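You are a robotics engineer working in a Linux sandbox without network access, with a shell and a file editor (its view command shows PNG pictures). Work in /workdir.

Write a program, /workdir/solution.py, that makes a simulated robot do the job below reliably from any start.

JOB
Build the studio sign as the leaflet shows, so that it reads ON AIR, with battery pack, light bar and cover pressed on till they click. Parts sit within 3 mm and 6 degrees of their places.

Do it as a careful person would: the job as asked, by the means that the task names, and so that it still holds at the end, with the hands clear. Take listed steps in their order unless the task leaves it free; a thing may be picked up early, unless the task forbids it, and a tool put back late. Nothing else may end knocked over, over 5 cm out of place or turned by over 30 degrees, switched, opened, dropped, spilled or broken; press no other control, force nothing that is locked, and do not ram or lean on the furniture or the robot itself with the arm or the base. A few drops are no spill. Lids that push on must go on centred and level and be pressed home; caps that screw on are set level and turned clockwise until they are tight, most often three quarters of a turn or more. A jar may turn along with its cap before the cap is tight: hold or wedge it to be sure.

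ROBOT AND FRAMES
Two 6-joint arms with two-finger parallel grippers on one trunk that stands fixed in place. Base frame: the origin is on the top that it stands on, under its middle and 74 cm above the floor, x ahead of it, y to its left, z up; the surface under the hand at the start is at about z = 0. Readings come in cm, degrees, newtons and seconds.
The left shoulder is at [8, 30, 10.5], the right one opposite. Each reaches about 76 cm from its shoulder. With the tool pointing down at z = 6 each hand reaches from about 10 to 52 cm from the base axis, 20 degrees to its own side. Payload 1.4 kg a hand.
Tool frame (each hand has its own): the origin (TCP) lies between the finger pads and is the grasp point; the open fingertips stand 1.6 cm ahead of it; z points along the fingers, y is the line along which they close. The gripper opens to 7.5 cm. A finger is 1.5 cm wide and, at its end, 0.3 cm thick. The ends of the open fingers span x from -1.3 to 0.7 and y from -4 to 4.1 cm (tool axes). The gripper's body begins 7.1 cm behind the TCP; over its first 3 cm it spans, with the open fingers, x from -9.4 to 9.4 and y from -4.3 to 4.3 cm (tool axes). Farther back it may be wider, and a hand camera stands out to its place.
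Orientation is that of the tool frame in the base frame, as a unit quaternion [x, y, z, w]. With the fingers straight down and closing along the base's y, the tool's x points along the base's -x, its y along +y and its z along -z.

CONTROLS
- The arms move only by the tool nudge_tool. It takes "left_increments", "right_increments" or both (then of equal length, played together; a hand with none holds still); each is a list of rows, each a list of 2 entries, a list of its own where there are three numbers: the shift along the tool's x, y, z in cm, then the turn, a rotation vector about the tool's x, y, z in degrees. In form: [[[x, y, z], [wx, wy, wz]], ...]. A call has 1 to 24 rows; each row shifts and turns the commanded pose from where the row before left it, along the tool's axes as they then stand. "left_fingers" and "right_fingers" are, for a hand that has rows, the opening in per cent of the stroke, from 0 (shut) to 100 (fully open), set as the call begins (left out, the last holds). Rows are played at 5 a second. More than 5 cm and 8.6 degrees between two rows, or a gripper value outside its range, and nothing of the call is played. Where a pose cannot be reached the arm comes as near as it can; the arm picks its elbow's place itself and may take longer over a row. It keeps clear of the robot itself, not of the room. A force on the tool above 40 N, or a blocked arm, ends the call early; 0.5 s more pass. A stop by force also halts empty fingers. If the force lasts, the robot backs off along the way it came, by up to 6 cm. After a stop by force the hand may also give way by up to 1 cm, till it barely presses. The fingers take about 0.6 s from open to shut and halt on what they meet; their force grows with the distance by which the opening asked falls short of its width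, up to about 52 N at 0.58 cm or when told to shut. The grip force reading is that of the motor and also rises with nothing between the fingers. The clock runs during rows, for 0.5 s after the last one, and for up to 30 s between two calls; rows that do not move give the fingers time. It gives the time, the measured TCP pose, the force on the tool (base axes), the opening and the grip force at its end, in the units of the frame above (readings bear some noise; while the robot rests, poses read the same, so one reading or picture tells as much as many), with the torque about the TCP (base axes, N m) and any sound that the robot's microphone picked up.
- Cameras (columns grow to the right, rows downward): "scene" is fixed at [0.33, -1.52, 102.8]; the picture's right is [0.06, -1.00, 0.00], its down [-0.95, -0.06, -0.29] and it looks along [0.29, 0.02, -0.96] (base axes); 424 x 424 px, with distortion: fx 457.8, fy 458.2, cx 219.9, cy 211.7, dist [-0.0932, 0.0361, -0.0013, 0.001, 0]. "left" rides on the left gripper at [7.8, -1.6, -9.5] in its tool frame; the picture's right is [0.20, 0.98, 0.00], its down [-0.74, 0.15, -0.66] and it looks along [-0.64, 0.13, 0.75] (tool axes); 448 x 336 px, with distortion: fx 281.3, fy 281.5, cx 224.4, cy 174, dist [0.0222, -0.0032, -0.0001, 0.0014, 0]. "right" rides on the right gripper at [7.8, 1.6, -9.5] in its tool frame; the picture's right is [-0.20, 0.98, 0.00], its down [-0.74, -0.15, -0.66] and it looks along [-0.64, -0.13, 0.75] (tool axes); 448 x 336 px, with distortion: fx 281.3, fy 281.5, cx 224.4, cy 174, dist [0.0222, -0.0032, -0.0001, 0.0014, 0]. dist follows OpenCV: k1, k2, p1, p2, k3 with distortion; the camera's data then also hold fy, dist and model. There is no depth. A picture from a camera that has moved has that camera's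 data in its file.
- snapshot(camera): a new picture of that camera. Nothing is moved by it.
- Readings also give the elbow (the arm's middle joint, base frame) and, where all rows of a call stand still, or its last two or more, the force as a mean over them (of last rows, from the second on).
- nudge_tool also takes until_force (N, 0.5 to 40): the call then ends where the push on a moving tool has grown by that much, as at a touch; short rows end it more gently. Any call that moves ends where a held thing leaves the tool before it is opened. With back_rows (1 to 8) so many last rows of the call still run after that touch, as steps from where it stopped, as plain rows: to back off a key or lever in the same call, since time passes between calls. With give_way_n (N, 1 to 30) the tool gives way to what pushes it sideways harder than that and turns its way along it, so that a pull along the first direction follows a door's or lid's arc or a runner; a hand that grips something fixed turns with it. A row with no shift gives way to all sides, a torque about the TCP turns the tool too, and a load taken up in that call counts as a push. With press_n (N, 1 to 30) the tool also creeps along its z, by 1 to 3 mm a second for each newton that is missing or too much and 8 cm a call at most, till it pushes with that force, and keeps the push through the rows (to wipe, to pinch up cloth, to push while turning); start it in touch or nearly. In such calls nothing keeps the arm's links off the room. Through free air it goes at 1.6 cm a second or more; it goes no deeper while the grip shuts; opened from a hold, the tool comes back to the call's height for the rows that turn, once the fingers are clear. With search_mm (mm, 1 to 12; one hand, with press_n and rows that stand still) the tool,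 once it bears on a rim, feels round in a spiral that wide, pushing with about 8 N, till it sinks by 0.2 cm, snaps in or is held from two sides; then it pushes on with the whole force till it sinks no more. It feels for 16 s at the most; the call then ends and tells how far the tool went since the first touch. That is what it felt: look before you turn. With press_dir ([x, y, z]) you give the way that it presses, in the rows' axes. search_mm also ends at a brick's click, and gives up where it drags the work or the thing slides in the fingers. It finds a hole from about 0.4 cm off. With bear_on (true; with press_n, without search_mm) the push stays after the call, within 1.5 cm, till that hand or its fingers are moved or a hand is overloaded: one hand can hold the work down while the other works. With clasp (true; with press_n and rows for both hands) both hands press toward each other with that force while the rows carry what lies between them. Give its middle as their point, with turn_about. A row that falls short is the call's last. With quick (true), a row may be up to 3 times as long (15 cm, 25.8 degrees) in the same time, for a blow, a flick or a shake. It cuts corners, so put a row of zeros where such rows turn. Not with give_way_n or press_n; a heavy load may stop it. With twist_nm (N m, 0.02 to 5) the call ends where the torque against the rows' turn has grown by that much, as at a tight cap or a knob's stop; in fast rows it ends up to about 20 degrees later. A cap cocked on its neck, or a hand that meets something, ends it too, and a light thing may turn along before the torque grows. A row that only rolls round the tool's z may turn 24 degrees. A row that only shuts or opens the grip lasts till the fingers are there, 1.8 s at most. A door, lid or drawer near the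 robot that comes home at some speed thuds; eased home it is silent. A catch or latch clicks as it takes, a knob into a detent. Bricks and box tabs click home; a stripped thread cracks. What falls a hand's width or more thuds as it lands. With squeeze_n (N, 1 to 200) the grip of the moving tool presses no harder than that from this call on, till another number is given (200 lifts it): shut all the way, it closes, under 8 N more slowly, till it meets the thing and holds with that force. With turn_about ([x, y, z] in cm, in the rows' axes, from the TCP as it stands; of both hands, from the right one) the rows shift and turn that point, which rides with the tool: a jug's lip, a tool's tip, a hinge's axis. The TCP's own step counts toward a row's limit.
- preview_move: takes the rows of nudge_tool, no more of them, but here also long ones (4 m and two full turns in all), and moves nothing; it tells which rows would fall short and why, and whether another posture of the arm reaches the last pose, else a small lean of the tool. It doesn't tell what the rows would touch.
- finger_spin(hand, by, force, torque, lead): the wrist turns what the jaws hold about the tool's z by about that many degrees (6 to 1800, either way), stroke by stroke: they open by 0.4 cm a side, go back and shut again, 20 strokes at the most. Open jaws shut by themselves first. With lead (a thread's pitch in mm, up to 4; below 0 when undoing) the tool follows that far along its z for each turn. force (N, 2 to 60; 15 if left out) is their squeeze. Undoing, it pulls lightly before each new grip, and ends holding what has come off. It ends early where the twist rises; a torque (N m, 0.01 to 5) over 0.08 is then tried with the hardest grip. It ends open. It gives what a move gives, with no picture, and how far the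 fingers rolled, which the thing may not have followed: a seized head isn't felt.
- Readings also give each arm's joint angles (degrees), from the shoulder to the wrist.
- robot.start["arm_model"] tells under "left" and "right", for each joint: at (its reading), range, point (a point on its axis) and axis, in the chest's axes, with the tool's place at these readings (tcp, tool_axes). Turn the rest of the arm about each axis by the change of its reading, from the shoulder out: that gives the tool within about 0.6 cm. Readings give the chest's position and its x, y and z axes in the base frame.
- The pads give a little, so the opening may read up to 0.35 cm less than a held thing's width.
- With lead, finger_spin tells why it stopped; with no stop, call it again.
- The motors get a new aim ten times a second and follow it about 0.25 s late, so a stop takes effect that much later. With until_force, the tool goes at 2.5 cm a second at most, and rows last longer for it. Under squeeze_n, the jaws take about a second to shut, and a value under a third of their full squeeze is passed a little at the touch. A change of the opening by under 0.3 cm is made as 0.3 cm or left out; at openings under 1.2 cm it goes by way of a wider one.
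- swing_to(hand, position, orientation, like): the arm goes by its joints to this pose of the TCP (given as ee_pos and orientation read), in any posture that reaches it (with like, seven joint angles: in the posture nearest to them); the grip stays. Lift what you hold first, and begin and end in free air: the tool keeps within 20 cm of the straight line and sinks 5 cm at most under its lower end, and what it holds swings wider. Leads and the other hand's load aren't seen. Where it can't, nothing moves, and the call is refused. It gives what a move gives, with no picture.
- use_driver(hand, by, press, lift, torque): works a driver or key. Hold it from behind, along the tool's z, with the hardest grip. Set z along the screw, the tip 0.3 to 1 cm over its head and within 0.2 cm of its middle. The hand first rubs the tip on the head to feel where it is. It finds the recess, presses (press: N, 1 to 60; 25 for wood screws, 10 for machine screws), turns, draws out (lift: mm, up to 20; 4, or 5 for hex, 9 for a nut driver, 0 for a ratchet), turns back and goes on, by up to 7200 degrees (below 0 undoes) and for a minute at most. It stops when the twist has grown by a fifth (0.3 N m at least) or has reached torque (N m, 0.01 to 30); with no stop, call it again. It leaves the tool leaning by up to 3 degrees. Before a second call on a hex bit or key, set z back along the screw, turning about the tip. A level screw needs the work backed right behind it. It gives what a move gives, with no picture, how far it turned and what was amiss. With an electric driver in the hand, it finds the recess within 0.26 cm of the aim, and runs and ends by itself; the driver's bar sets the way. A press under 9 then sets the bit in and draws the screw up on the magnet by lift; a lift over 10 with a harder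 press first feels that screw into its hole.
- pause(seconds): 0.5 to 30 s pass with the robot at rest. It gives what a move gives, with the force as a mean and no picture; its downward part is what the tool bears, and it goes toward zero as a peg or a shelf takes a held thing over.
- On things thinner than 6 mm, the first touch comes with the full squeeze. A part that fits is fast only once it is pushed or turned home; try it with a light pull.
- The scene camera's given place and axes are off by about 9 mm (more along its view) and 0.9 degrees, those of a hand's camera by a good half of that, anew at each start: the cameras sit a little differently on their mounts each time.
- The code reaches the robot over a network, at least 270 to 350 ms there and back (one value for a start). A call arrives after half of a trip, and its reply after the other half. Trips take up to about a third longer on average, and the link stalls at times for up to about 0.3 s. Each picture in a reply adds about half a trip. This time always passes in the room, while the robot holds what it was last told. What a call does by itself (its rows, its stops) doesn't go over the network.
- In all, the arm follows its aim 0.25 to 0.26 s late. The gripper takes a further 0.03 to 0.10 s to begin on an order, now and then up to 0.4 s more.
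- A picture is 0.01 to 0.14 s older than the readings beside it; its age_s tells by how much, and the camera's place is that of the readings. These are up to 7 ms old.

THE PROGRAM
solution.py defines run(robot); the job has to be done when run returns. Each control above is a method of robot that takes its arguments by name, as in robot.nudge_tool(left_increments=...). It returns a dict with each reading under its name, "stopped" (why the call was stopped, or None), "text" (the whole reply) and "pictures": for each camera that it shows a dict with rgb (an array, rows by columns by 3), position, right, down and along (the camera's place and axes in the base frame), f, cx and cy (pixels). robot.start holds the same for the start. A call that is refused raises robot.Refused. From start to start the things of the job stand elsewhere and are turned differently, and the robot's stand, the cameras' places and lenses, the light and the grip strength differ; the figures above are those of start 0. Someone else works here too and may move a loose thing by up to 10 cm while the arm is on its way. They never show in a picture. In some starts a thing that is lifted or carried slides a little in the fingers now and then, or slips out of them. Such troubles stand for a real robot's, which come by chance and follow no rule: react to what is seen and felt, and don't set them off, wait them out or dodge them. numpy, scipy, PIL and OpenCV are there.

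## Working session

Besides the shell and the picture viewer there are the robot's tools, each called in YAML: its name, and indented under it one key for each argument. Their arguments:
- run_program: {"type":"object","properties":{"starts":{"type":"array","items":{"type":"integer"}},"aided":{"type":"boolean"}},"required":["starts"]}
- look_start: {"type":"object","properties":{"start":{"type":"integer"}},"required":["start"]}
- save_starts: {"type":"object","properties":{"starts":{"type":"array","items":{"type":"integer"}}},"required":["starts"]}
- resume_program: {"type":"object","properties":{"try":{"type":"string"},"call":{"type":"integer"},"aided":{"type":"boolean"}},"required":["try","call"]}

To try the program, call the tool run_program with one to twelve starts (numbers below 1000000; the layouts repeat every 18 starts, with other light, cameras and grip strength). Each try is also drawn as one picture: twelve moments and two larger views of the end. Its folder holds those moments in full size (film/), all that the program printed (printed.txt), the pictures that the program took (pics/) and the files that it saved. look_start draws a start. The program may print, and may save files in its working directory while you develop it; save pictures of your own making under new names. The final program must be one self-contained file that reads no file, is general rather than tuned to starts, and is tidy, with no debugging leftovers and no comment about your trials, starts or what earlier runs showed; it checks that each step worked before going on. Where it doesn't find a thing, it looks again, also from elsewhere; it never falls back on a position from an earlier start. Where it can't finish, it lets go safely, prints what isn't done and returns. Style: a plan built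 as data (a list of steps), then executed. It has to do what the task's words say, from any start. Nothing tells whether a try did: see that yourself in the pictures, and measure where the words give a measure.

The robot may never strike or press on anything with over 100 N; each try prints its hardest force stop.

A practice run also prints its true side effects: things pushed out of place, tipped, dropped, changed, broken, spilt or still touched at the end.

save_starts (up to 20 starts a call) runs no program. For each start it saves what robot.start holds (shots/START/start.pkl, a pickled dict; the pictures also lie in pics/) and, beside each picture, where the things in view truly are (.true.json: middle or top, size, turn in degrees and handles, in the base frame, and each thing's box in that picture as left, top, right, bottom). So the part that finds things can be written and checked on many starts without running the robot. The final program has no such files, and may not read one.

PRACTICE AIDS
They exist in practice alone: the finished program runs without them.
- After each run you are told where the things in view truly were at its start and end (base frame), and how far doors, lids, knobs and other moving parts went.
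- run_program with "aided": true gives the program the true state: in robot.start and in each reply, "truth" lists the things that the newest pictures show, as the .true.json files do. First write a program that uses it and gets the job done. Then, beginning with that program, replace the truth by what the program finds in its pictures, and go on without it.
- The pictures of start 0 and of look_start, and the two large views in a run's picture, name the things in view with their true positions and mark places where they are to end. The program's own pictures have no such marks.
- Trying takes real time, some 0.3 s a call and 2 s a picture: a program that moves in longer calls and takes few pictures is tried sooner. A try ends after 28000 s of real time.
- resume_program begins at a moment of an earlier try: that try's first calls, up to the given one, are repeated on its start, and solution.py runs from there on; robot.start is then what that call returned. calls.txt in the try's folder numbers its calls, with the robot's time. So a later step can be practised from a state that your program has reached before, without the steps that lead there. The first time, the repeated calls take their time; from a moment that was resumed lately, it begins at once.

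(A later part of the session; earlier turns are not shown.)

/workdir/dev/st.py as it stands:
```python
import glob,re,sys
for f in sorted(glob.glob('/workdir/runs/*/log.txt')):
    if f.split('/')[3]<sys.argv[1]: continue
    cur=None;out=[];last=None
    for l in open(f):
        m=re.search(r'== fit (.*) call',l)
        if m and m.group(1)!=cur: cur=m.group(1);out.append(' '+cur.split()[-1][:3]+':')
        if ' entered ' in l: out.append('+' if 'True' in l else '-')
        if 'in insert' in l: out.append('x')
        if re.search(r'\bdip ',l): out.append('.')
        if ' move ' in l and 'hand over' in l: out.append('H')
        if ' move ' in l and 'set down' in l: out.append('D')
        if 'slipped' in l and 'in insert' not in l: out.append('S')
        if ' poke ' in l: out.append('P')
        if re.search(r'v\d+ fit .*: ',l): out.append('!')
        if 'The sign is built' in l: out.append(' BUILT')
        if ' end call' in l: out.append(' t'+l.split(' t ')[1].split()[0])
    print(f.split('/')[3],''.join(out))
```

```bash
cd /workdir; python3 dev/st.py 041; grep -n "" runs/041_start302/log.txt | sed -n '/== fit letter R/,/== fit letter A/p' | cut -c1-230 | head -150
```

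```text
041_start213  pac:.+ bar:H+ O:..+ N:H.+ R:D.+ I:...+ A:H.+ pan:+ cov:+ BUILT t963.8
041_start243  pac:....+ bar:H+ O:.+ N:.+ R:H.+ I:..+ A:H....+ pan:+ cov:+ BUILT t876.7
041_start300  pac:D.+ bar:!!!!!!!!!!!! t471.4
041_start301  pac:.+P bar:H+ O:.+ N:D...+ R:D.+ I:..+ A:..+ pan:+ cov:-+ BUILT t1040.0
041_start302  pac:........-.+ bar:H+P O:H.+ N:H.+ R:D...+ I:H.+!!!H.......+........-..+!D!H..+ A:..+ pan:+ cov:+ BUILT t2362.2
041_start303  pac:.+ bar:H+P O:.+ N:H.+ R:D..+ I:.+ A:H....+ pan:+ cov:+ BUILT t929.3
041_start304  pac:.+ bar:!!!!!!!!!H+P O:D.+ N:D.+ R:D..+ I:....+ A:........-.+ pan:+ cov:+ BUILT t1018.9
041_start305  pac:!........-...+ bar:H+ O:..+ N:D.+ R:..+ I:........-.+ A:....+ pan:+! cov:+ BUILT t1170.0
041_start306  pac:!!.+ bar:H+ O:..+ N:.+ R:D...+ I:H..+ A:H!H.+ pan:+ cov:+ BUILT t940.4
041_start307  pac:..+ bar:+P O:.+ N:H..+ R:H.+ I:.+ A:..+ pan:+ cov:+ BUILT t826.1
041_start308  pac:.+ bar:H+P O:D.+ N:.+ R:D.+ I:H.+ A:....+ pan:+ cov:+ BUILT t894.2
041_start309  pac:.+ bar:H+P O:..+ N:...+ R:!H.+ I:H.+ A:..+ pan:+ cov:+ BUILT t882.7
149:v053 == fit letter R call 252 t None cpu 72
150:v054  pick left set down 9.5 1.15 [ 0.  0. -1.] 554.1
151:v055    sight 0.72 | R up[-0.01 -0.    1.  ] m14.9 e0.66 c1.00 s1.00 [-0.49 -0.08  0.01 -0.13 -0.46 -0.9 ] truth[ 0.03 -0.02 -0.03] y-153 t0
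152:v056    sight 0.69 | R up[-0.01 -0.    1.  ] m14.9 e0.68 c1.00 s1.00 [-0.01 -0.02  0.06  0.09 -0.16  0.02] truth[ 0.04 -0.   -0.09] y-153 t0
153:v056   closed 1.15 1.05 [ 0.04 -0.03  0.13  0.03  0.19 -0.09]
154:v056  move left set down 8.3 [ 0.  0. -1.] 600.2
155:v057   hold 0.68 fit 0.63 [ 0.09  0.03  0.13 -0.26  0.28 -0.03] truth[ 0.14 -0.08 -0.2 ] y-160 t2
156:v057   down [ 0.04  0.03  0.2  -0.36  0.   -0.35]
157:v057  pick right seat 3.0 1.15 [ 0.  0. -1.] 605.9
158:v058    sight 0.70 | R up[0.01 0.   1.  ] m14.9 e0.74 c1.00 s1.00 [ 0.19 -0.07  0.08 -0.24  0.3  -0.22] truth[ 0.11 -0.03 -0.07] y-160 t0
159:v058   closed 1.15 1.05 [ 0.04  0.06  0.17 -0.1   0.08  0.03]
160:v058  move right seat 1.8 [ 0.  0. -1.] 646.8
161:v058   seat at call 279
162:v059   hold 0.81 fit 0.75 [-0.19 -0.02 -0.12  0.15 -3.12 -0.08] truth[ 0.02  0.11 -0.17] y-90 t1
163:v060   hold 0.82 fit 0.72 [ 0.    0.03 -0.02 -0.34 -0.3  -0.06] truth[ 0.06  0.14 -0.21] y-90 t2
164:v060      dip [-0. -0.] [0.11 0.06 0.15 0.11 0.07 0.14]
165:v060        push 5 -0.23
166:v060      dip [-0.06 -0.  ] [ 0.04 -0.11  0.21  0.04 -0.1   0.2 ]
167:v060        push 5 -0.31
168:v060      dip [-0.06  0.06] [-0.13  0.04 -0.59 -0.13  0.04 -0.61]
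169:v060   entered True 673.1 truth[0.02 0.2  0.12] y-90 t3
170:v060    seat push 5 0.30
171:v060    seat push 9 0.29
172:v061   hold 0.80 fit 0.70 [ 0.01  0.02 -0.05  0.01 -0.72  0.13] truth[ 0.05  0.22 -0.2 ] y-90 t3
173:v061    height 0.32 apart 0.33 truth[0.02 0.2  0.12] y-90 t3
174:v062   confirm right 0.77 | R up[0.01 0.01 1.  ] m11.2 e0.81 c0.98 s0.90 | R up[-0.04  0.01  1.  ] m1.6 e0.37 c0.38 s0.92 [-0.02 -0.05  0.07 -0.42 -0.37  0.13] apart 0.10 truth[0.02 0.   0.01] y-90 t0
175:v062 == fit letter I call 300 t None cpu 78
176:v063  pick left hand over 10.6 3.3 [ 0.   -0.97 -0.26] 632.6
177:v064    sight 0.51 | I up[-0.    1.   -0.01] m15.9 e0.73 c0.90 s0.94 [-0.48  0.09  0.03  0.11  0.02 -0.44] truth[ 0.52 -0.22 -0.08] y23 t91
178:v064   closed 3.3 3.21 [-0.12  0.04 -0.01  0.14 -0.29 -0.08]
179:v064  move left hand over 6.9 [ 0.   -0.97 -0.26] 710.8
180:v065   hold 0.83 fit 0.76 [ 0.01  0.01  0.   -0.15  0.88 -0.33] truth[ 0.2   0.05 -0.02] y119 t53
181:v066   hand-over 0.78 fit 0.68 [ 0.15  0.04 -0.12  0.88  0.61  0.08] truth[-0.05 -0.09  0.  ] y119 t53
182:v067   hand-over 0.77 fit 0.73 [-0.04 -0.06  0.04  0.22 -0.04 -0.25] truth[-0.01 -0.03 -0.04] y119 t53
183:v067   closed 1.15 1.0 [-0.03 -0.07 -0.04  0.23  0.08  0.26]
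184:v067  move right seat 1.4 [-0.26  0.   -0.97] 736.5
185:v067   seat at call 323
186:v069   narrow 0.54 wide 0.58
187:v069   hold 0.79 0.73 fit 0.54 [-0.14  0.01 -0.05 -0.23 -2.53 -0.22] truth[0.02 0.   0.03] y90 t0
188:v071   narrow 0.54 wide 0.69
189:v071   hold 0.77 0.75 fit 0.69 [ 2.03  0.04  2.44 -0.09 -6.48  0.45] truth[0.11 1.79 2.84] y90 t3
190:v071      dip [-0. -0.] [-0.08 -0.17 -0.72 -0.08 -0.17 -0.73]
191:v071   entered True 763.5 truth[-0.27  2.1   2.82] y90 t10
192:v071     ! 334  ['right hand out of reach, approached as far as the arm can: row 1 (row 1: the arm would meet the other arm; short by 0.3 cm and 1.0 degrees)']
193:v071    seat push 5 0.23
194:v073   narrow 0.41 wide 0.57
195:v073   hold 0.79 0.72 fit 0.57 [ -2.02  -0.08   1.44   0.5  -17.22  -0.18] truth[-0.03  0.86  3.92] y90 t9
196:v073    height -0.68 apart 2.81 truth[-0.27  2.2   2.62] y90 t9
197:v074   confirm right 0.79 | I up[ 0.01 -0.02  1.  ] m-3.3 e0.32 c-0.63 s0.82 [-0.07 -0.02 -0.23 -0.78  1.13  0.08] apart 0.28 truth[ 0.02 -0.1   0.42] y90 t28
198:v075    inspect right 0.79 [-10.12  -4.9    5.08] | I up[ 0.    1.   -0.01] m0.9 e0.30 c0.65 s0.84 | I up[ 0.    1.   -0.01] m0.0 e0.28 c0.67 s0.71 f0.75
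199:v076    inspect right 0.77 [-8.01 -4.82  3.79] | I up[ 0.99  0.   -0.13] m2.3 e0.24 c0.47 s0.97 | A up[ 0.96  0.   -0.26] m2.0 e0.34 c0.30 s0.92 f0.42
200:v077    inspect left 0.78 [-10.88  -5.03   4.6 ] | A up[ 0.97  0.   -0.26] m1.1 e0.41 c0.80 s0.85 | A up[ 0.96 -0.   -0.26] m0.6 e0.34 c0.67 s0.98 f0.12
201:v078    inspect left 0.62 [-9.39 -6.76  4.36] | A up[ 0.96  0.   -0.26] m1.8 e0.36 c0.76 s0.19 | A up[ 0.96  0.   -0.26] m1.7 e0.33 c0.68 s0.16 f0.61
202:v081    inspect left 0.71 [-10.12  -4.9    5.08] | I up[-0.03  1.   -0.  ] m0.3 e0.41 c0.49 s0.75 | I up[ 0.02  1.   -0.03] m-0.4 e0.44 c0.30 s0.71 f0.76
203:v082    inspect left 0.76 [-8.28 -5.07  3.38] | A up[0.01 0.01 1.  ] m2.7 e0.83 c-0.01 s1.00 | I up[ 0.99 -0.02 -0.12] m2.6 e0.72 c0.33 s0.98 f0.02
204:v084    inspect left 0.65 [-11.7   -4.37   2.01] | A up[ 0.96  0.   -0.26] m-1.3 e0.24 c-0.52 s1.00 | I up[ 0.    1.   -0.01] m-1.8 e0.33 c-0.39 s0.89 f0.03
205:v091    inspect left 0.66 [-9.81 -5.32  4.61] | I up[ 0.99 -0.   -0.13] m0.9 e0.22 c0.74 s0.44 | I up[ 0.99 -0.   -0.13] m0.6 e0.25 c0.65 s0.48 f0.71
206:v092    inspect left 0.80 [-7.77 -7.69  4.61] | A up[ 0. -0.  1.] m2.7 e0.79 c0.60 s0.70 | I up[ 0.   -0.01  1.  ] m2.2 e0.64 c0.33 s0.66 f0.02
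207:v093    inspect left 0.64 [-10.17  -5.74   6.08] | A up[ 0.96 -0.   -0.26] m3.8 e0.25 c0.55 s0.77 | I up[-0.  0.  1.] m2.2 e0.24 c0.60 s0.73 f0.53
208:v094    inspect left 0.66 [-11.28  -5.8    4.33] | I up[-0.    1.   -0.01] m-0.1 e0.06 c0.00 s0.00 | A up[-0.    1.   -0.01] m-0.2 e0.14 c-0.07 s0.00 f0.68
209:v097    inspect left 0.66 [-14.54  -2.29   0.58] | A up[ 0.97 -0.   -0.26] m0.1 e0.40 c0.02 s0.51 | A up[ 0.96 -0.   -0.26] m-0.0 e0.13 c0.29 s0.46 f0.60
210:v098    inspect left 0.68 [-14.54  -2.29   0.58] | I up[-0.02 -0.03 -1.  ] m-5.7 e0.34 c-0.60 s1.00 | I up[-0.05 -0.02 -1.  ] m-7.3 e0.27 c-0.61 s0.85 f0.04
211:v099    inspect left 0.73 [-14.51  -3.08   1.18] | I up[ 0.  0. -1.] m-5.6 e0.19 c-0.62 s1.00 | I up[-0. -0. -1.] m-5.9 e0.19 c-0.70 s1.00 f0.01
212:v120    inspect left 0.00 [17.34 38.03  2.88] | I up[ 0.99  0.   -0.13] m-1.3 e0.26 c0.49 s1.00 | A up[-0.   -0.01  1.  ] m-1.8 e0.28 c0.03 s0.90 f0.25
213:v121    inspect right 0.00 [18.88 37.26  1.43] | A up[ 0.96  0.   -0.26] m-3.5 e0.16 c-0.31 s1.00 | I up[ 0. -0. -1.] m-3.8 e0.17 c-0.21 s1.00 f0.19
214:v122 fit letter I: the letter I is nowhere to be seen
215:v122 == fit letter I call 434 t None cpu 131
216:v126    inspect left 0.74 [-10.12  -4.9    5.08] | I up[ 0.03  1.   -0.02] m-0.2 e0.48 c0.04 s0.59 | I up[ 0.    1.   -0.01] m-1.3 e0.27 c0.10 s0.82 f0.76
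217:v127    inspect left 0.76 [-10.12  -4.9    5.08] | I up[ 0.    1.   -0.09] m5.0 e0.40 c0.60 s1.00 | I up[ 0.99 -0.   -0.14] m4.3 e0.25 c0.90 s0.81 f0.76
218:v128    inspect left 0.77 [-11.69  -4.99   3.87] | A up[0. 0. 1.] m2.3 e0.65 c0.15 s1.00 | A up[ 0.96 -0.   -0.27] m1.8 e0.67 c0.53 s1.00 f0.01
219:v129    inspect left 0.74 [-11.69  -4.99   3.87] | I up[ 0.99 -0.   -0.13] m1.8 e0.43 c1.00 s0.38 | I up[ 0.99  0.   -0.13] m1.4 e0.35 c0.77 s0.95 f0.18
220:v133    inspect left 0.62 [-9.52 -5.4   4.61] | I up[ 0.99 -0.07 -0.13] m3.8 e0.41 c0.70 s0.68 | A up[ 0.96 -0.   -0.26] m3.3 e0.33 c0.56 s0.63 f0.26
221:v134    inspect left 0.66 [-10.76  -5.29   4.4 ] | A up[ 0.96  0.   -0.26] m0.8 e0.33 c0.66 s0.98 | A up[ 0.95 -0.12 -0.27] m0.8 e0.43 c0.48 s0.85 f0.25
222:v135    inspect right 0.70 [-8.55 -6.74  4.32] | A up[ 0.    1.   -0.01] m-0.1 e0.20 c-0.07 s0.01 | I up[ 0.99 -0.   -0.13] m-0.2 e0.32 c0.00 s0.18 f0.65
223:v142    inspect right 0.72 [-14.93  -2.31   0.58] | A up[0. 0. 1.] m-3.9 e0.03 c-1.00 s0.38 | I up[ 0. -0.  1.] m-4.4 e0.03 c-1.00 s0.41 f0.01
224:v143    inspect right 0.73 [-14.29  -2.91   1.18] | I up[-0. -0. -1.] m-6.5 e0.23 c-0.64 s0.99 | I up[-0.03 -0.07 -1.  ] m-6.6 e0.32 c-0.56 s0.93 f0.05
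225:v164    inspect right 0.00 [17.51 38.23  1.41] | I up[ 0. -0. -1.] m-3.9 e0.17 c0.00 s1.00 | I up[ 0. -0.  1.] m-4.0 e0.18 c-0.03 s1.00 f0.93
226:v165    inspect left 0.83 [17.51 38.23  1.41] | I up[ 0.99  0.   -0.13] m-1.5 e0.25 c0.47 s1.00 | A up[ 0.97  0.04 -0.25] m-1.8 e0.64 c-0.47 s1.00 f0.29
227:v166    inspect left 0.00 [20.69 37.63  1.41] | I up[-0.  0. -1.] m1.3 e0.56 c-0.19 s1.00 | I up[-0.   -0.01  1.  ] m0.4 e0.49 c-0.68 s1.00 f0.04
228:v167 fit letter I: the letter I is nowhere to be seen
229:v167 == fit letter I call 520 t None cpu 168
230:v171    inspect left 0.70 [-10.12  -4.9    5.08] | I up[-0.03  1.   -0.01] m-0.3 e0.37 c0.41 s0.81 | I up[ 0.99  0.   -0.13] m-0.9 e0.27 c0.35 s0.97 f0.73
231:v172    inspect right 0.77 [-8.43 -5.15  3.76] | A up[ 0.96  0.01 -0.27] m4.1 e0.43 c0.67 s0.53 | A up[ 0.96  0.   -0.26] m2.5 e0.30 c0.40 s0.81 f0.50
232:v173    inspect left 0.68 [-11.03  -7.33   4.77] | I up[-0.    1.   -0.01] m-0.0 e0.13 c0.00 s0.00 | A up[-0.    1.   -0.01] m-0.1 e0.00 c0.00 s0.00 f0.68
233:v174    inspect left 0.57 [-11.03  -7.33   4.77] | A up[ 0.    1.   -0.01] m2.0 e0.21 c0.77 s0.25 | A up[ 0.96 -0.   -0.26] m2.0 e0.12 c0.52 s0.37 f0.54
234:v176    inspect left 0.71 [-12.02  -4.49   2.01] | A up[ 0.96  0.   -0.26] m1.8 e0.19 c0.45 s0.60 | A up[ 0.    1.   -0.01] m1.6 e0.33 c0.40 s0.40 f0.59
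235:v177    inspect right 0.80 [-14.01  -4.88   1.72] | A up[ 0.97 -0.02 -0.26] m-0.7 e0.34 c0.00 s0.00 | A up[ 0.96  0.   -0.26] m-2.5 e0.22 c-0.94 s0.26 f0.02
236:v178    inspect right 0.73 [-14.01  -4.88   1.72] | I up[-0. -0. -1.] m-4.7 e0.28 c-0.58 s0.97 | I up[-0. -0. -1.] m-6.2 e0.26 c-0.70 s0.97 f0.26
237:v185    inspect left 0.66 [-9.64 -5.3   4.61] | I up[ 0.99  0.   -0.13] m2.5 e0.37 c0.68 s0.46 | I up[0. 0. 1.] m2.3 e0.37 c0.63 s0.40 f0.33
238:v186    inspect left 0.65 [-10.88  -5.64   4.59] | A up[ 0.96  0.   -0.26] m-0.4 e0.23 c0.31 s1.00 | I up[ 0.    1.   -0.01] m-0.6 e0.21 c-0.27 s0.02 f0.04
239:v187    inspect right 0.69 [-8.09 -6.57  4.32] | A up[ 0.    1.   -0.01] m0.4 e0.39 c0.38 s0.13 | I up[-0.    1.   -0.01] m-0.1 e0.19 c0.62 s0.56 f0.57
240:v188    inspect right 0.72 [-5.5  -4.78  3.78] | A up[ 0.97 -0.   -0.26] m2.5 e0.46 c0.30 s0.99 | I up[ 0.99  0.   -0.13] m2.0 e0.33 c0.35 s1.00 f0.02
241:v191    inspect right 0.71 [-14.64  -2.66   0.58] | A up[ 0.97  0.06 -0.25] m0.0 e0.67 c0.41 s0.41 | I up[ 0.01  1.   -0.01] m-1.2 e0.32 c0.07 s0.30 f0.17
242:v192    inspect left 0.76 [-10.82  -4.83   1.32] | I up[ 0.  0. -1.] m2.3 e0.25 c0.72 s0.40 | I up[-0.  0. -1.] m1.6 e0.19 c0.64 s0.50 f0.95
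243:v193    inspect right 0.75 [-11.35  -4.09   6.05] | A up[ 0.96 -0.   -0.26] m0.3 e0.29 c0.43 s0.57 | A up[ 0.    1.   -0.01] m0.2 e0.30 c0.26 s0.61 f0.61
244:v194    inspect left 0.71 [-9.08 -5.62  4.33] | A up[ 0.96 -0.03 -0.29] m1.6 e0.90 c0.00 s0.79 | A up[ 0.96  0.   -0.26] m0.6 e0.42 c0.36 s0.85 f0.17
245:v195    inspect left 0.69 [-14.62  -2.63   1.18] | A up[-0.   -0.04  1.  ] m-4.0 e0.27 c-0.31 s0.90 | I up[0.01 0.01 1.  ] m-4.4 e0.35 c-0.44 s0.94 f0.08
246:v216 fit letter I: the letter I is nowhere to be seen
247:v216 == fit letter I call 628 t None cpu 213
248:v220    inspect right 0.75 [-10.12  -4.9    5.08] | I up[ 0.03  1.   -0.03] m0.5 e0.41 c0.63 s0.76 | I up[ 0.    1.   -0.01] m-0.1 e0.29 c0.61 s0.67 f0.73
249:v221    inspect right 0.81 [-8.14 -4.81  3.62] | A up[-0.01  0.01  1.  ] m1.5 e0.48 c1.00 s0.36 | I up[0. 0. 1.] m1.2 e0.46 c0.28 s0.54 f0.07
250:v222    inspect right 0.69 [-10.09  -6.3    5.89] | I up[ 0.99 -0.   -0.13] m1.7 e0.24 c0.65 s0.72 | A up[ 0. -0.  1.] m1.3 e0.23 c0.43 s0.64 f0.37
251:v223    inspect left 0.66 [-13.25  -3.9    2.  ] | I up[ 0.  0. -1.] m-1.3 e0.32 c-0.25 s0.72 | A up[ 0.96 -0.   -0.26] m-1.4 e0.41 c-0.90 s0.95 f0.12
252:v225    inspect left 0.67 [-11.63  -4.72   2.01] | I up[ 0.    1.   -0.01] m-1.3 e0.36 c-0.26 s0.87 | A up[ 0.96  0.   -0.26] m-1.5 e0.28 c-0.27 s0.97 f0.55
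253:v228    inspect left 0.72 [-9.53 -5.49  4.61] | A up[ 0.    1.   -0.01] m0.0 e0.00 c0.00 s0.00 | I up[ 0.    1.   -0.01] m0.0 e0.00 c0.00 s0.00 f0.69
254:v229    inspect right 0.75 [-9.53 -5.49  4.61] | I up[-0.    1.   -0.01] m0.1 e0.30 c0.37 s0.14 | A up[-0.    1.   -0.01] m-0.1 e0.29 c0.30 s0.20 f0.60
255:v230    inspect right 0.74 [-8.58 -4.48  3.78] | A up[ 0.96 -0.01 -0.28] m2.3 e0.74 c0.30 s0.96 | I up[ 0.99  0.   -0.13] m1.5 e0.59 c0.27 s0.57 f0.04
256:v231    inspect right 0.70 [-10.15  -4.9    4.99] | A up[ 0.    1.   -0.01] m0.0 e0.00 c0.00 s0.00 | A up[ 0.    1.   -0.01] m0.0 e0.00 c0.00 s0.00 f0.64
257:v236    inspect right 0.73 [-9.52 -5.19  4.61] | A up[-0.    1.   -0.01] m0.8 e0.53 c0.01 s0.27 | A up[-0. -0.  1.] m0.8 e0.48 c-0.11 s0.37 f0.50
258:v237    inspect left 0.67 [-9.52 -5.19  4.61] | A up[ 0.    1.   -0.01] m0.0 e0.00 c0.00 s0.00 | A up[ 0.    1.   -0.01] m0.0 e0.00 c0.00 s0.00 f0.71
259:v238    inspect left 0.61 [-9.52 -5.19  4.61] | I up[ 0.98 -0.11 -0.17] m3.6 e0.43 c0.73 s0.68 | I up[ 0.    1.   -0.01] m3.0 e0.30 c0.64 s0.63 f0.25
260:v239    inspect right 0.71 [-10.69  -5.34   4.5 ] | I up[ 0.    1.   -0.01] m-0.2 e0.30 c0.31 s0.84 | I up[ 0.99 -0.   -0.13] m-0.4 e0.29 c0.31 s0.96 f0.57
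261:v239   found letter I credit 0.06 truth[0.59 0.34 1.  ] y89 t30
262:v242    inspect right 0.74 [-14.48  -3.31   3.48] | I up[ 0.    1.   -0.01] m-3.0 e0.28 c-1.00 s0.13 | A up[ 0.96 -0.   -0.26] m-4.0 e0.29 c-0.68 s0.35 f0.76
263:v243    inspect right 0.77 [-14.54  -2.71   1.18] | I up[ 0.99 -0.   -0.13] m-5.5 e0.23 c-0.91 s0.68 | I up[-0.01  0.03 -1.  ] m-6.1 e0.35 c-0.66 s0.99 f0.04
264:v252  pick right hand over 21.1 1.15 [-1.  0.  0.] 1762.5
265:v253    sight 0.80 | I up[ 0.99  0.01 -0.17] m1.9 e0.65 c0.00 s0.59 [ 0.45  0.31  0.16 -0.85 -6.52 11.8 ] truth[0.14 0.03 0.85] y90 t29
266:v254    sight 0.84 | I up[ 0.99 -0.01 -0.17] m-3.2 e0.56 c-0.78 s0.84 [-0.69 -0.23 -0.05 -0.03  0.97  0.02] truth[0.83 0.26 0.89] y90 t29
267:v255    sight 0.81 | I up[ 0.98  0.01 -0.17] m-2.1 e0.62 c-0.70 s0.86 [-0.06  0.67  0.2  -0.12 -0.92  0.24] truth[ 0.89 -0.41  0.7 ] y90 t29
268:v255   closed 1.15 1.03 [-0.13 -0.6  -0.01  1.47 -0.46  0.07]
269:v255  move right hand over 15.8 [-1.  0.  0.] 1795.9
270:v256   narrow 0.37 wide 0.46
271:v256   hold 0.81 fit 0.37 [0. 0. 0. 0. 0. 0.] truth[ 0.22 -0.75  0.19] y5 t87
272:v257   hand-over 0.75 fit 0.52 [ 0.55  0.1   0.38  0.25 -0.42  0.49] truth[-0.33 -0.94 -0.28] y5 t87
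273:v257   closed 1.15 1.11 [ 0.04 -0.06  0.08 -0.34 -0.33 -1.23]
274:v257  move left seat 3.0 [ 0.26  0.   -0.97] 1816.9
275:v257   seat at call 731
276:v258   narrow 0.25 wide 0.27
277:v258   hold 0.79 fit 0.25 [-0.  0. -0.  0.  0.  0.] truth[ 0.03 -0.44 -1.37] y-93 t128
278:v259   narrow 0.34 wide 0.36
279:v259   hold 0.78 fit 0.34 [-0.  0. -0.  0.  0.  0.] truth[ 0.02 -0.39 -1.32] y-92 t128
280:v259      dip [-0. -0.] [ 0.03 -0.09  0.64  0.03 -0.08  0.68]
281:v259        push 5 -0.74
282:v259      dip [-0.    0.06] [-0.35  0.09 -0.13 -0.35  0.08 -0.09]
283:v259        push 5 0.11
284:v259        push 10 0.18
285:v259      dip [-0.    0.06] [-0.01  0.06  0.53 -0.    0.06  0.59]
286:v259        push 5 -0.58
287:v259      dip [0.06 0.06] [-0.22  0.12  0.19 -0.22  0.12  0.27]
288:v259        push 5 0.16
289:v259        push 10 0.22
290:v259      dip [0.12 0.06] [0.13 0.04 0.47 0.13 0.05 0.55]
291:v259        push 5 -0.60
292:v259      dip [-0.06 -0.12] [-0.12  0.14 -0.25 -0.12  0.16 -0.2 ]
293:v259        push 5 0.19
294:v259        push 10 0.20
295:v259      dip [-0.06 -0.12] [-0.15 -0.08 -0.23 -0.15 -0.06 -0.18]
296:v259        push 5 0.21
297:v259        push 10 0.37
298:v259   entered True 1895.3 truth[ 0.12 -0.8  -0.58] y-91 t123
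```

```bash
cd /workdir; export OMP_NUM_THREADS=1 OPENBLAS_NUM_THREADS=1; cat dev/sv.py; python3 dev/sv.py 041_start302 1.5 2 68 69 70 71
```

```text
exec(open("/workdir/dev/common.py").read())
PARTS={p.name:p for p in [battery_pack(),light_bar(),*map(letter,"ONRIA"),red_panel(),sign_cover()]}
V=views(sys.argv[1]);sc=float(sys.argv[2]);cols=int(sys.argv[3]);ims=[]
for i in sys.argv[4:]:
    v=V[int(i)];it=[(SITE,np.eye(4))]+[(PARTS[n].shape,T) for n,T in {**getattr(v,'parts',{}),**getattr(v,'held',{})}.items()]
    im=overlay(v,it,sc);cv2.putText(im,f"{i} {getattr(v,'side','')} c{getattr(v,'call',0)} {v.fit:.2f}",(4,18),0,.6,(0,255,255),2);ims.append(im)
mont(ims,cols,'/workdir/v/m.png')
```

View /workdir/v/m.png

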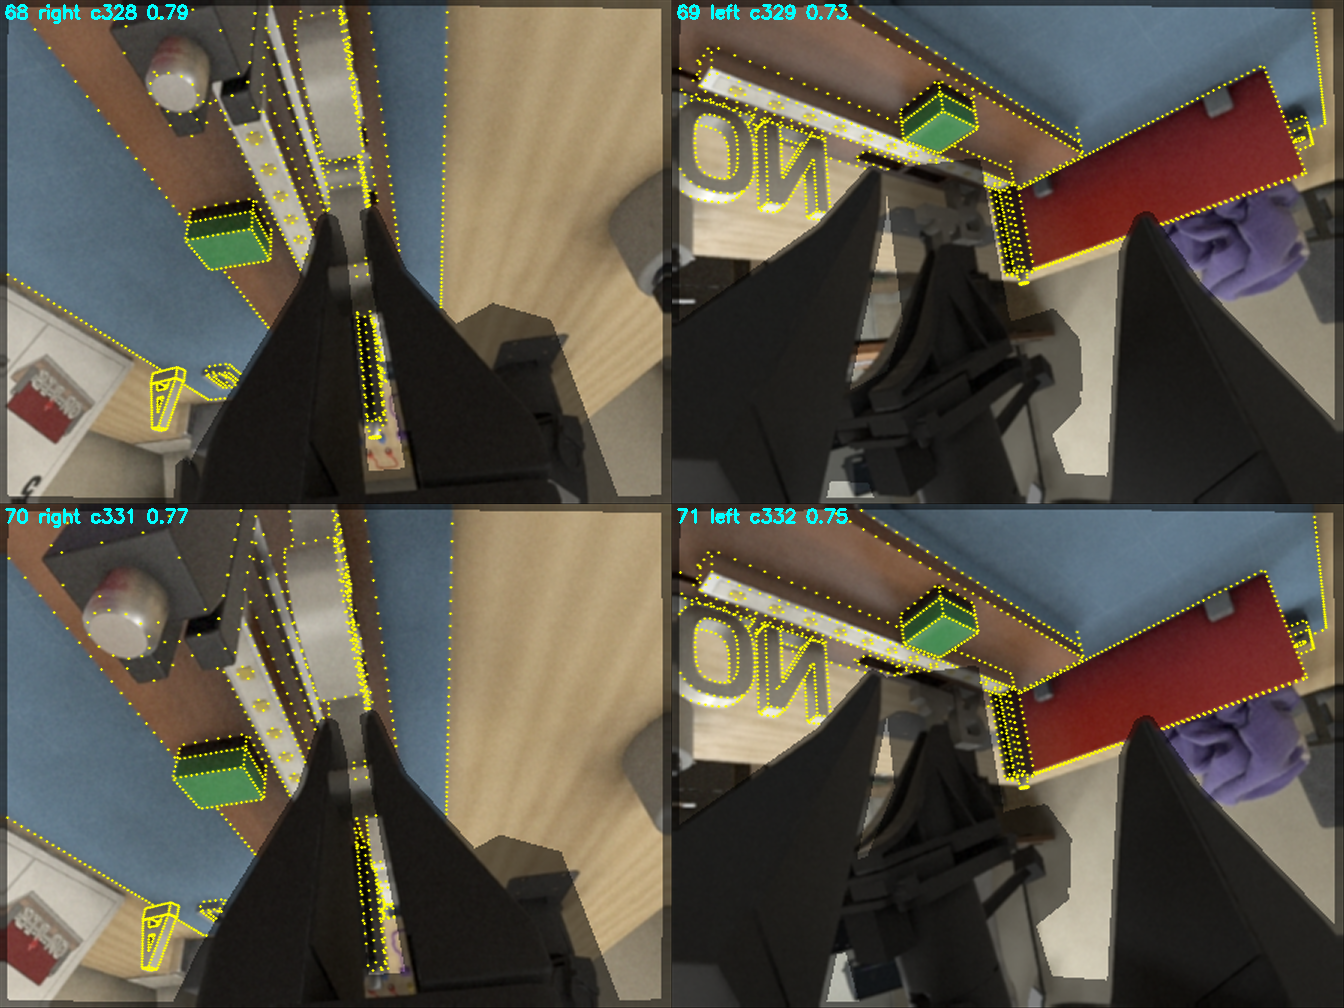

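```bash
cd /workdir; cat src/d_view.py
```

```text
# ---------------------------------------------------------------- pictures

HEADINGS = 12


class View:
    """An undistorted picture with the pose of its camera (x right, y down, z along)."""

    def __init__(self, picture, camera):
        self.camera, self.f = camera, float(picture["f"])
        self.centre = np.array([picture["cx"], picture["cy"]], float)
        lens = np.array([[self.f, 0, picture["cx"]], [0, picture.get("fy", self.f), picture["cy"]], [0, 0, 1]])
        ideal = np.array([[self.f, 0, picture["cx"]], [0, self.f, picture["cy"]], [0, 0, 1]])
        rgb = np.asarray(picture["rgb"], np.float32)
        self.size = rgb.shape[1::-1]
        maps = cv2.initUndistortRectifyMap(lens, np.array(picture.get("dist", [0] * 5), float), None, ideal,
                                           self.size, cv2.CV_32FC1)
        self.rgb = cv2.GaussianBlur(cv2.remap(rgb, *maps, cv2.INTER_CUBIC, borderMode=cv2.BORDER_REPLICATE), (0, 0), 0.6)
        self.rgb = np.maximum(self.rgb, 0)
        tone = 25 * np.log(self.rgb + 40)
        grey = tone.mean(2, keepdims=True)
        self.tone = grey + 2 * cv2.GaussianBlur(tone - grey, (0, 0), 0.5)
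        self.frame = (maps[0] > 2) & (maps[0] < self.size[0] - 3) & (maps[1] > 2) & (maps[1] < self.size[1] - 3)
        self.frame[[0, 1, -2, -1]] = False
        self.frame[:, [0, 1, -2, -1]] = False
        self.free = self.frame
        u, _, v = np.linalg.svd(np.column_stack([picture["right"], picture["down"], picture["along"]]))
        self.T = pose(u @ v, picture["position"])
        self.ridge_maps, self.arm, self.fit = {}, None, 0

    def project(self, points):
        local = (np.asarray(points, float) - self.T[:3, 3]) @ self.T[:3, :3]
        depth = local[..., 2:]
        return np.where(depth > 1, self.centre + self.f * local[..., :2] / np.maximum(depth, 1), -1e4)

    def rays(self, pixels):
        flat = (np.asarray(pixels, float) - self.centre) / self.f
        return np.concatenate([flat, np.ones_like(flat[..., :1])], -1) @ self.T[:3, :3].T

    def at_height(self, pixels, z):
        rays = self.rays(pixels)
        return self.T[:3, 3] + rays * ((z - self.T[2, 3]) / np.minimum(rays[..., 2:], -1e-3))

    def lookup(self, image, pixels, *layer):
        """Nearest pixels of an image; its border stands for all that lies outside."""
        u = np.clip(np.rint(pixels[..., 0]), 0, self.size[0] - 1).astype(np.intp)
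        v = np.clip(np.rint(pixels[..., 1]), 0, self.size[1] - 1).astype(np.intp)
        return image[(v, u, *layer)]

    def sees(self, points):
        return self.lookup(self.free, self.project(points))

    def ridges(self, spread):
        """For each of HEADINGS normals, how near every pixel lies to an edge with that normal (0 to 1)."""
        if spread not in self.ridge_maps:
            gx = cv2.Sobel(self.tone, cv2.CV_32F, 1, 0, scale=1 / 8)
            gy = cv2.Sobel(self.tone, cv2.CV_32F, 0, 1, scale=1 / 8)
            xx, xy, yy = [cv2.GaussianBlur((a * b).sum(2), (0, 0), 0.6) for a, b in ((gx, gx), (gx, gy), (gy, gy))]
            strength = np.sqrt(np.hypot(xx - yy, 2 * xy))
            angle = 0.5 * np.arctan2(2 * xy, xx - yy)
            u, v = np.meshgrid(*[np.arange(n, dtype=np.float32) for n in self.size])
            crest = self.free & (strength > 0.7)
            for s in (-1, 1):
                crest &= strength >= cv2.remap(strength, u + s * np.cos(angle), v + s * np.sin(angle), cv2.INTER_LINEAR)
            weight = crest * np.minimum(1, strength / 2.5)
            maps = []
            for k in range(HEADINGS):
                off = np.abs((angle - k * np.pi / HEADINGS + np.pi / 2) % np.pi - np.pi / 2)
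                layer = (weight * np.clip(1.8 - off / 0.25, 0, 1)).astype(np.float32)
                maps.append(np.minimum(1, cv2.GaussianBlur(layer, (0, 0), spread) * 2.5 * spread))
            self.ridge_maps[spread] = np.array(maps)
        return self.ridge_maps[spread]

    def steps(self, pixels, normals, reach):
        """The colour steps along each normal, at every half pixel within reach: exact offset and strength (0 for none)."""
        offsets = np.arange(-reach - 1.5, reach + 1.51, 0.5)
        line = pixels[:, None] + offsets[:, None] * normals[:, None]
        sideways = (normals[:, ::-1] * (1, -1))[:, None]
        profile = sum(cv2.remap(self.tone, (line + k * sideways).astype(np.float32), None, cv2.INTER_LINEAR,
                                borderMode=cv2.BORDER_REPLICATE) for k in (-1, 0, 1)) / 3
        slope = np.linalg.norm(profile[:, 4:] + profile[:, 3:-1] - profile[:, 1:-3] - profile[:, :-4], axis=2) / 3
        before, middle, after = slope[:, :-2], slope[:, 1:-1], slope[:, 2:]
        crest = (middle >= before) & (middle > after) & (middle > 0.55) & self.lookup(self.free, line[:, 3:-3])
        fine = 0.25 * (before - after) / np.minimum(before - 2 * middle + after, -1e-6)
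        return offsets[3:-3] + np.clip(fine, -0.3, 0.3), crest * middle


def likeliest_steps(offsets, strengths, expected, reach):
    """For each expected offset, the likeliest step of every line: its offset and how far to trust it."""
    order = np.argsort(-strengths, axis=1)[:, :8]
    offsets, strengths = [np.take_along_axis(a, order, 1) for a in (offsets, strengths)]
    near = np.exp(-0.5 * ((offsets[:, None] - np.reshape(expected, (-1, 1))) / (0.6 * reach)) ** 2)
    best = (near * (strengths / (strengths + 2))[:, None]).argmax(2)
    return np.take_along_axis(offsets, best, 1), np.minimum(1, np.take_along_axis(strengths, best, 1) / 2.5)


def agreement(miss, trust):
    return trust * np.exp(-0.5 * (miss / 0.8) ** 2)


def visible_edges(view, shape, T, others=()):
    """Indices of the shape's edge samples that the view shows; others are (shape, pose) pairs that may hide them."""
    eye = view.T[:3, 3]
    ray = apply(inv(T), eye) - shape.points
    ray /= np.linalg.norm(ray, axis=1, keepdims=True)
    a, b = (ray * shape.face_a).sum(1), (ray * shape.face_b).sum(1)
    keep = np.where(shape.sharp, np.maximum(a, b) > 0.02, a * b <= 0) & (np.abs((ray * shape.tangents).sum(1)) < 0.97)
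    points = apply(T, shape.points)
    index = np.flatnonzero(keep & view.sees(points))
    for other, place in [(shape, T), *others]:
        if len(index):
            index = index[~other.hides(place, points[index], eye)]
    return index


def outline(view, points, tangents):
    """Pixels of edge points and the edges' normals in the picture."""
    pixels = view.project(points)
    along = view.project(points + 0.02 * tangents) - pixels
    along /= np.linalg.norm(along, axis=-1, keepdims=True) + 1e-12
    return pixels, along[..., ::-1] * (1, -1)


def pixel_jacobian(view, points, normals, pivot):
    """How far edge points move along their normals (pixels) for a shift (cm) and a turn (degrees) about pivot."""
    local = (points - view.T[:3, 3]) @ view.T[:3, :3]
    slope = np.column_stack([normals, -(normals * local[:, :2]).sum(1) / local[:, 2]]) * (view.f / local[:, 2:])
    slope = slope @ view.T[:3, :3].T
    return np.hstack([slope, np.radians(np.cross(points - pivot, slope))])


def edge_evidence(view, points, tangents, reach, pivot):
    """Normal equations for moving the edges onto the picture's steps, and which samples lie on one already."""
    if len(points) == 0:
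        return np.zeros((6, 6)), np.zeros(6), np.zeros(0)
    pixels, normals = outline(view, points, tangents)
    miss, trust = [a[:, 0] for a in likeliest_steps(*view.steps(pixels, normals, reach), 0, reach)]
    weight = trust / (1 + (miss / (0.3 * reach)) ** 2) ** 2
    J = pixel_jacobian(view, points, normals, pivot)
    return J.T @ (J * weight[:, None]), J.T @ (weight * miss), agreement(miss, trust)


def edge_samples(views, shape, T, others=(), motion=np.eye(4)):
    """For each view, the points and tangents of the edges (shape at T) that it shows once the shape has made the motion."""
    found = []
    for view in views:
        index = visible_edges(view, shape, motion @ T, others)
        found.append((view, apply(T, shape.points[index]), shape.tangents[index] @ T[:3, :3].T))
    return found


def moved(samples, motion):
    return [(view, apply(motion, points), tangents @ motion[:3, :3].T) for view, points, tangents in samples]


def fit_motion(samples, pivot, covariance, reaches, motion=np.eye(4)):
    """The likeliest motion that lays edge samples on their pictures' steps, its normal equations and each sample's fit."""
    prior = np.linalg.inv(covariance)
    for reach in reaches:
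        evidence = [edge_evidence(*sample, reach, pivot) for sample in moved(samples, motion)]
        H, g = sum(e[0] for e in evidence), sum(e[1] for e in evidence)
        so_far = untwist(motion, pivot)
        motion = twist(np.linalg.solve(H + prior, g - prior @ so_far), pivot) @ motion
    return motion, H, g + H @ so_far, np.concatenate([e[2] for e in evidence])


def twists(steps, pivot):
    """The motions of many steps at once."""
    motions = np.tile(np.eye(4), (len(steps), 1, 1))
    motions[:, :3, :3] = Rotation.from_rotvec(steps[:, 3:], degrees=True).as_matrix()
    motions[:, :3, 3] = steps[:, :3] + pivot - motions[:, :3, :3] @ pivot
    return motions


def ridge_score(view, points, tangents, motions, spread):
    """Mean edge response of the points under each of many small motions."""
    _, normals = outline(view, points, tangents)
    heading = np.rint(np.arctan2(normals[:, 1], normals[:, 0]) / np.pi * HEADINGS).astype(np.intp) % HEADINGS
    points = np.vstack([points.T, np.ones(len(points))]).astype(np.float32)
    scores = []
    for some in np.array_split(motions, 1 + len(motions) // 2000):
        local = (inv(view.T) @ some)[:, :3].astype(np.float32) @ points
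        scale = view.f / np.maximum(local[:, 2], 1)
        u = np.clip(local[:, 0] * scale + float(view.centre[0] + 0.5), 0, view.size[0] - 1).astype(np.intp)
        v = np.clip(local[:, 1] * scale + float(view.centre[1] + 0.5), 0, view.size[1] - 1).astype(np.intp)
        scores.append(view.ridges(spread)[heading, v, u].mean(1))
    return np.concatenate(scores)


def likely_motions(samples, pivot, covariance, pixels):
    """Searches the motions that the covariance allows, up to about so many pixels; gives the best few and the grid's step."""
    samples = [(view, p[::1 + len(p) // 250], t[::1 + len(p) // 250]) for view, p, t in samples if len(p)]
    root = np.linalg.cholesky(covariance)
    J = np.vstack([pixel_jacobian(view, p, outline(view, p, t)[1], pivot) for view, p, t in samples]) @ root
    _, sigma, axes = np.linalg.svd(J / math.sqrt(len(J)), full_matrices=False)
    sigma = np.maximum(sigma, 1e-9)
    reach = np.minimum(3.4 * sigma, pixels)
    step = 1.5
    while np.prod(2 * (reach // step) + 1) > 160000:
        step *= 1.1
    grid = lattice(*[np.arange(-(r // step), r // step + 1) for r in reach])
    grid = grid[np.linalg.norm(grid * step / reach, axis=1) <= 1]
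    motions = twists((grid * step / sigma) @ axes @ root.T, pivot)
    score = sum(len(p) * ridge_score(view, p, t, motions, round(step)) for view, p, t in samples) / len(J)
    score -= 0.003 * ((grid * step / sigma) ** 2).sum(1)
    best = []
    while len(best) < 4 + step and score.max() > -1:
        best.append(motions[score.argmax()])
        score[np.abs(grid - grid[score.argmax()]).max(1) <= 1] = -1
    return best, step


def slid_motions(samples, motion, covariance):
    """Long edges fit anywhere along themselves: gives the motions slid along them that suit the other edges best."""
    tangents = np.vstack([t for _, _, t in samples])
    found = []
    for along in np.linalg.eigh(tangents.T @ tangents)[1].T[1:]:
        across = moved([(view, p[keep], t[keep]) for view, p, t in samples
                        for keep in [np.abs(t @ along) < 0.8] if keep.any()], motion)
        along = motion[:3, :3] @ along
        reach = min(4.0, 4 * math.sqrt(along @ covariance[:3, :3] @ along))
        slides = np.array([shift(s * along) for s in np.arange(-reach, reach, 0.04)])
        if across and reach > 0.15:
            score = sum(len(p) * ridge_score(view, p, t, slides, 1) for view, p, t in across)
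            if np.linalg.norm(slides[score.argmax(), :3, 3]) > 0.1:
                found.append(slides[score.argmax()] @ motion)
    return found


def polished_motion(samples, pivot, covariance, motion, count=300, reach=12):
    """Neighbouring edges offer many fits a pixel or two apart: runs a crowd of linear fits and gives the best."""
    lines = [(view, p, *outline(view, p, t)) for view, p, t in moved(samples, motion) if len(p)]
    J = np.vstack([pixel_jacobian(view, p, normals, pivot) for view, p, _, normals in lines])
    steps = [np.vstack(a) for a in zip(*[view.steps(pixels, normals, reach) for view, _, pixels, normals in lines])]
    offsets, trusts = [a.astype(np.float32).ravel() for a in likeliest_steps(*steps, np.arange(-reach, reach + 0.1, 0.5), 2)]
    middles = np.arange(len(J)) * (4 * reach + 1) + 2 * reach
    prior, so_far = np.linalg.inv(covariance), untwist(motion, pivot)
    crowd = np.vstack([np.random.default_rng(len(J)).multivariate_normal(
        np.zeros(6), np.linalg.inv(prior / 2 + J.T @ J / len(J) / pixels ** 2), count // 3) for pixels in (0.4, 0.8, 1.4)])
    J, outer = J.astype(np.float32), (J[:, :, None] * J[:, None]).reshape(-1, 36).astype(np.float32)
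    for scale in (1.6, 1.3, 1.0, 0.8, 0.7, 0.7, None):
        slid = crowd.astype(np.float32) @ J.T
        index = middles + np.clip(np.rint(2 * slid), -2 * reach, 2 * reach).astype(np.intp)
        miss, trust, pull = offsets[index] - slid, trusts[index], (crowd + so_far) @ prior
        if scale:
            weight = trust / (1 + (miss / scale) ** 2) ** 2
            crowd += np.linalg.solve((weight @ outer).reshape(-1, 6, 6) + prior, ((weight * miss) @ J - pull)[..., None])[..., 0]
    return twist(crowd[(agreement(miss, trust).sum(1) - 0.5 * (pull * (crowd + so_far)).sum(1)).argmax()], pivot) @ motion


def match_edges(sampler, pivot, covariance):
    """The motion that best lays a model on its pictures, and the samples with their fit (0 to 1).

    The sampler gives the edges that show after a motion. A coarse search is followed by finer ones round its result.
    """
    prior = np.linalg.inv(covariance)

    def merit(fit):
        step = untwist(fit[0], pivot)
        return fit[3].sum() - 0.5 * step @ prior @ step

    def fitted(starts, reaches):
        return [fit_motion(samples, pivot, covariance, reaches, start) for start in starts]

    motion, samples, coarse = np.eye(4), sampler(np.eye(4)), True
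    for pixels in (200, 12, 12, 12, 12):
        if sum(len(points) for _, points, _ in samples) < 12:
            return motion, samples, np.zeros(1)
        best = stay = fitted([motion], (2, 2))[0]
        if coarse:
            starts, step = likely_motions(moved(samples, motion), pivot, covariance, pixels)
            best = max([best] + fitted([start @ motion for start in starts],
                                       [r for r in (8, 8, 6, 6, 4, 4) if r <= 2.7 * step] + [3, 2, 2]), key=merit)
            coarse = step > 2.5
        best = max([best] + fitted(slid_motions(samples, best[0], covariance), (3, 3, 2, 2)), key=merit)
        best = max([best] + fitted([polished_motion(samples, pivot, covariance, best[0])], (2, 2)), key=merit)
        motion, samples = best[0], sampler(best[0])
        if merit(best) - merit(stay) < 0.01 * len(best[3]) and not coarse:
            break
    motion, _, _, fit = fitted([motion], (2, 2))[0]
    return motion, samples, fit if len(fit) >= 12 else np.zeros(1)


def cover(view, hulls, grow):
    """The pixels covered by convex bodies, each given by its corners."""
    mask = np.zeros(view.size[::-1], np.uint8)
    for hull in hulls:
        hull = np.asarray(hull, float)
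        depth = (hull - view.T[:3, 3]) @ view.T[:3, 2] - 1.1
        cuts = [a + (b - a) * da / (da - db) for a, da in zip(hull, depth) for b, db in zip(hull, depth) if da > 0 > db]
        if depth.max() > 0:
            pixels = view.project(np.vstack([hull[depth > 0], *cuts]))
            corners = cv2.convexHull(np.rint(np.clip(pixels, -3e4, 3e4) * 8).astype(np.int32))
            cv2.fillConvexPoly(mask, corners, 1, shift=3)
    return cv2.dilate(mask, cv2.getStructuringElement(cv2.MORPH_ELLIPSE, (2 * grow + 1,) * 2)) > 0
```

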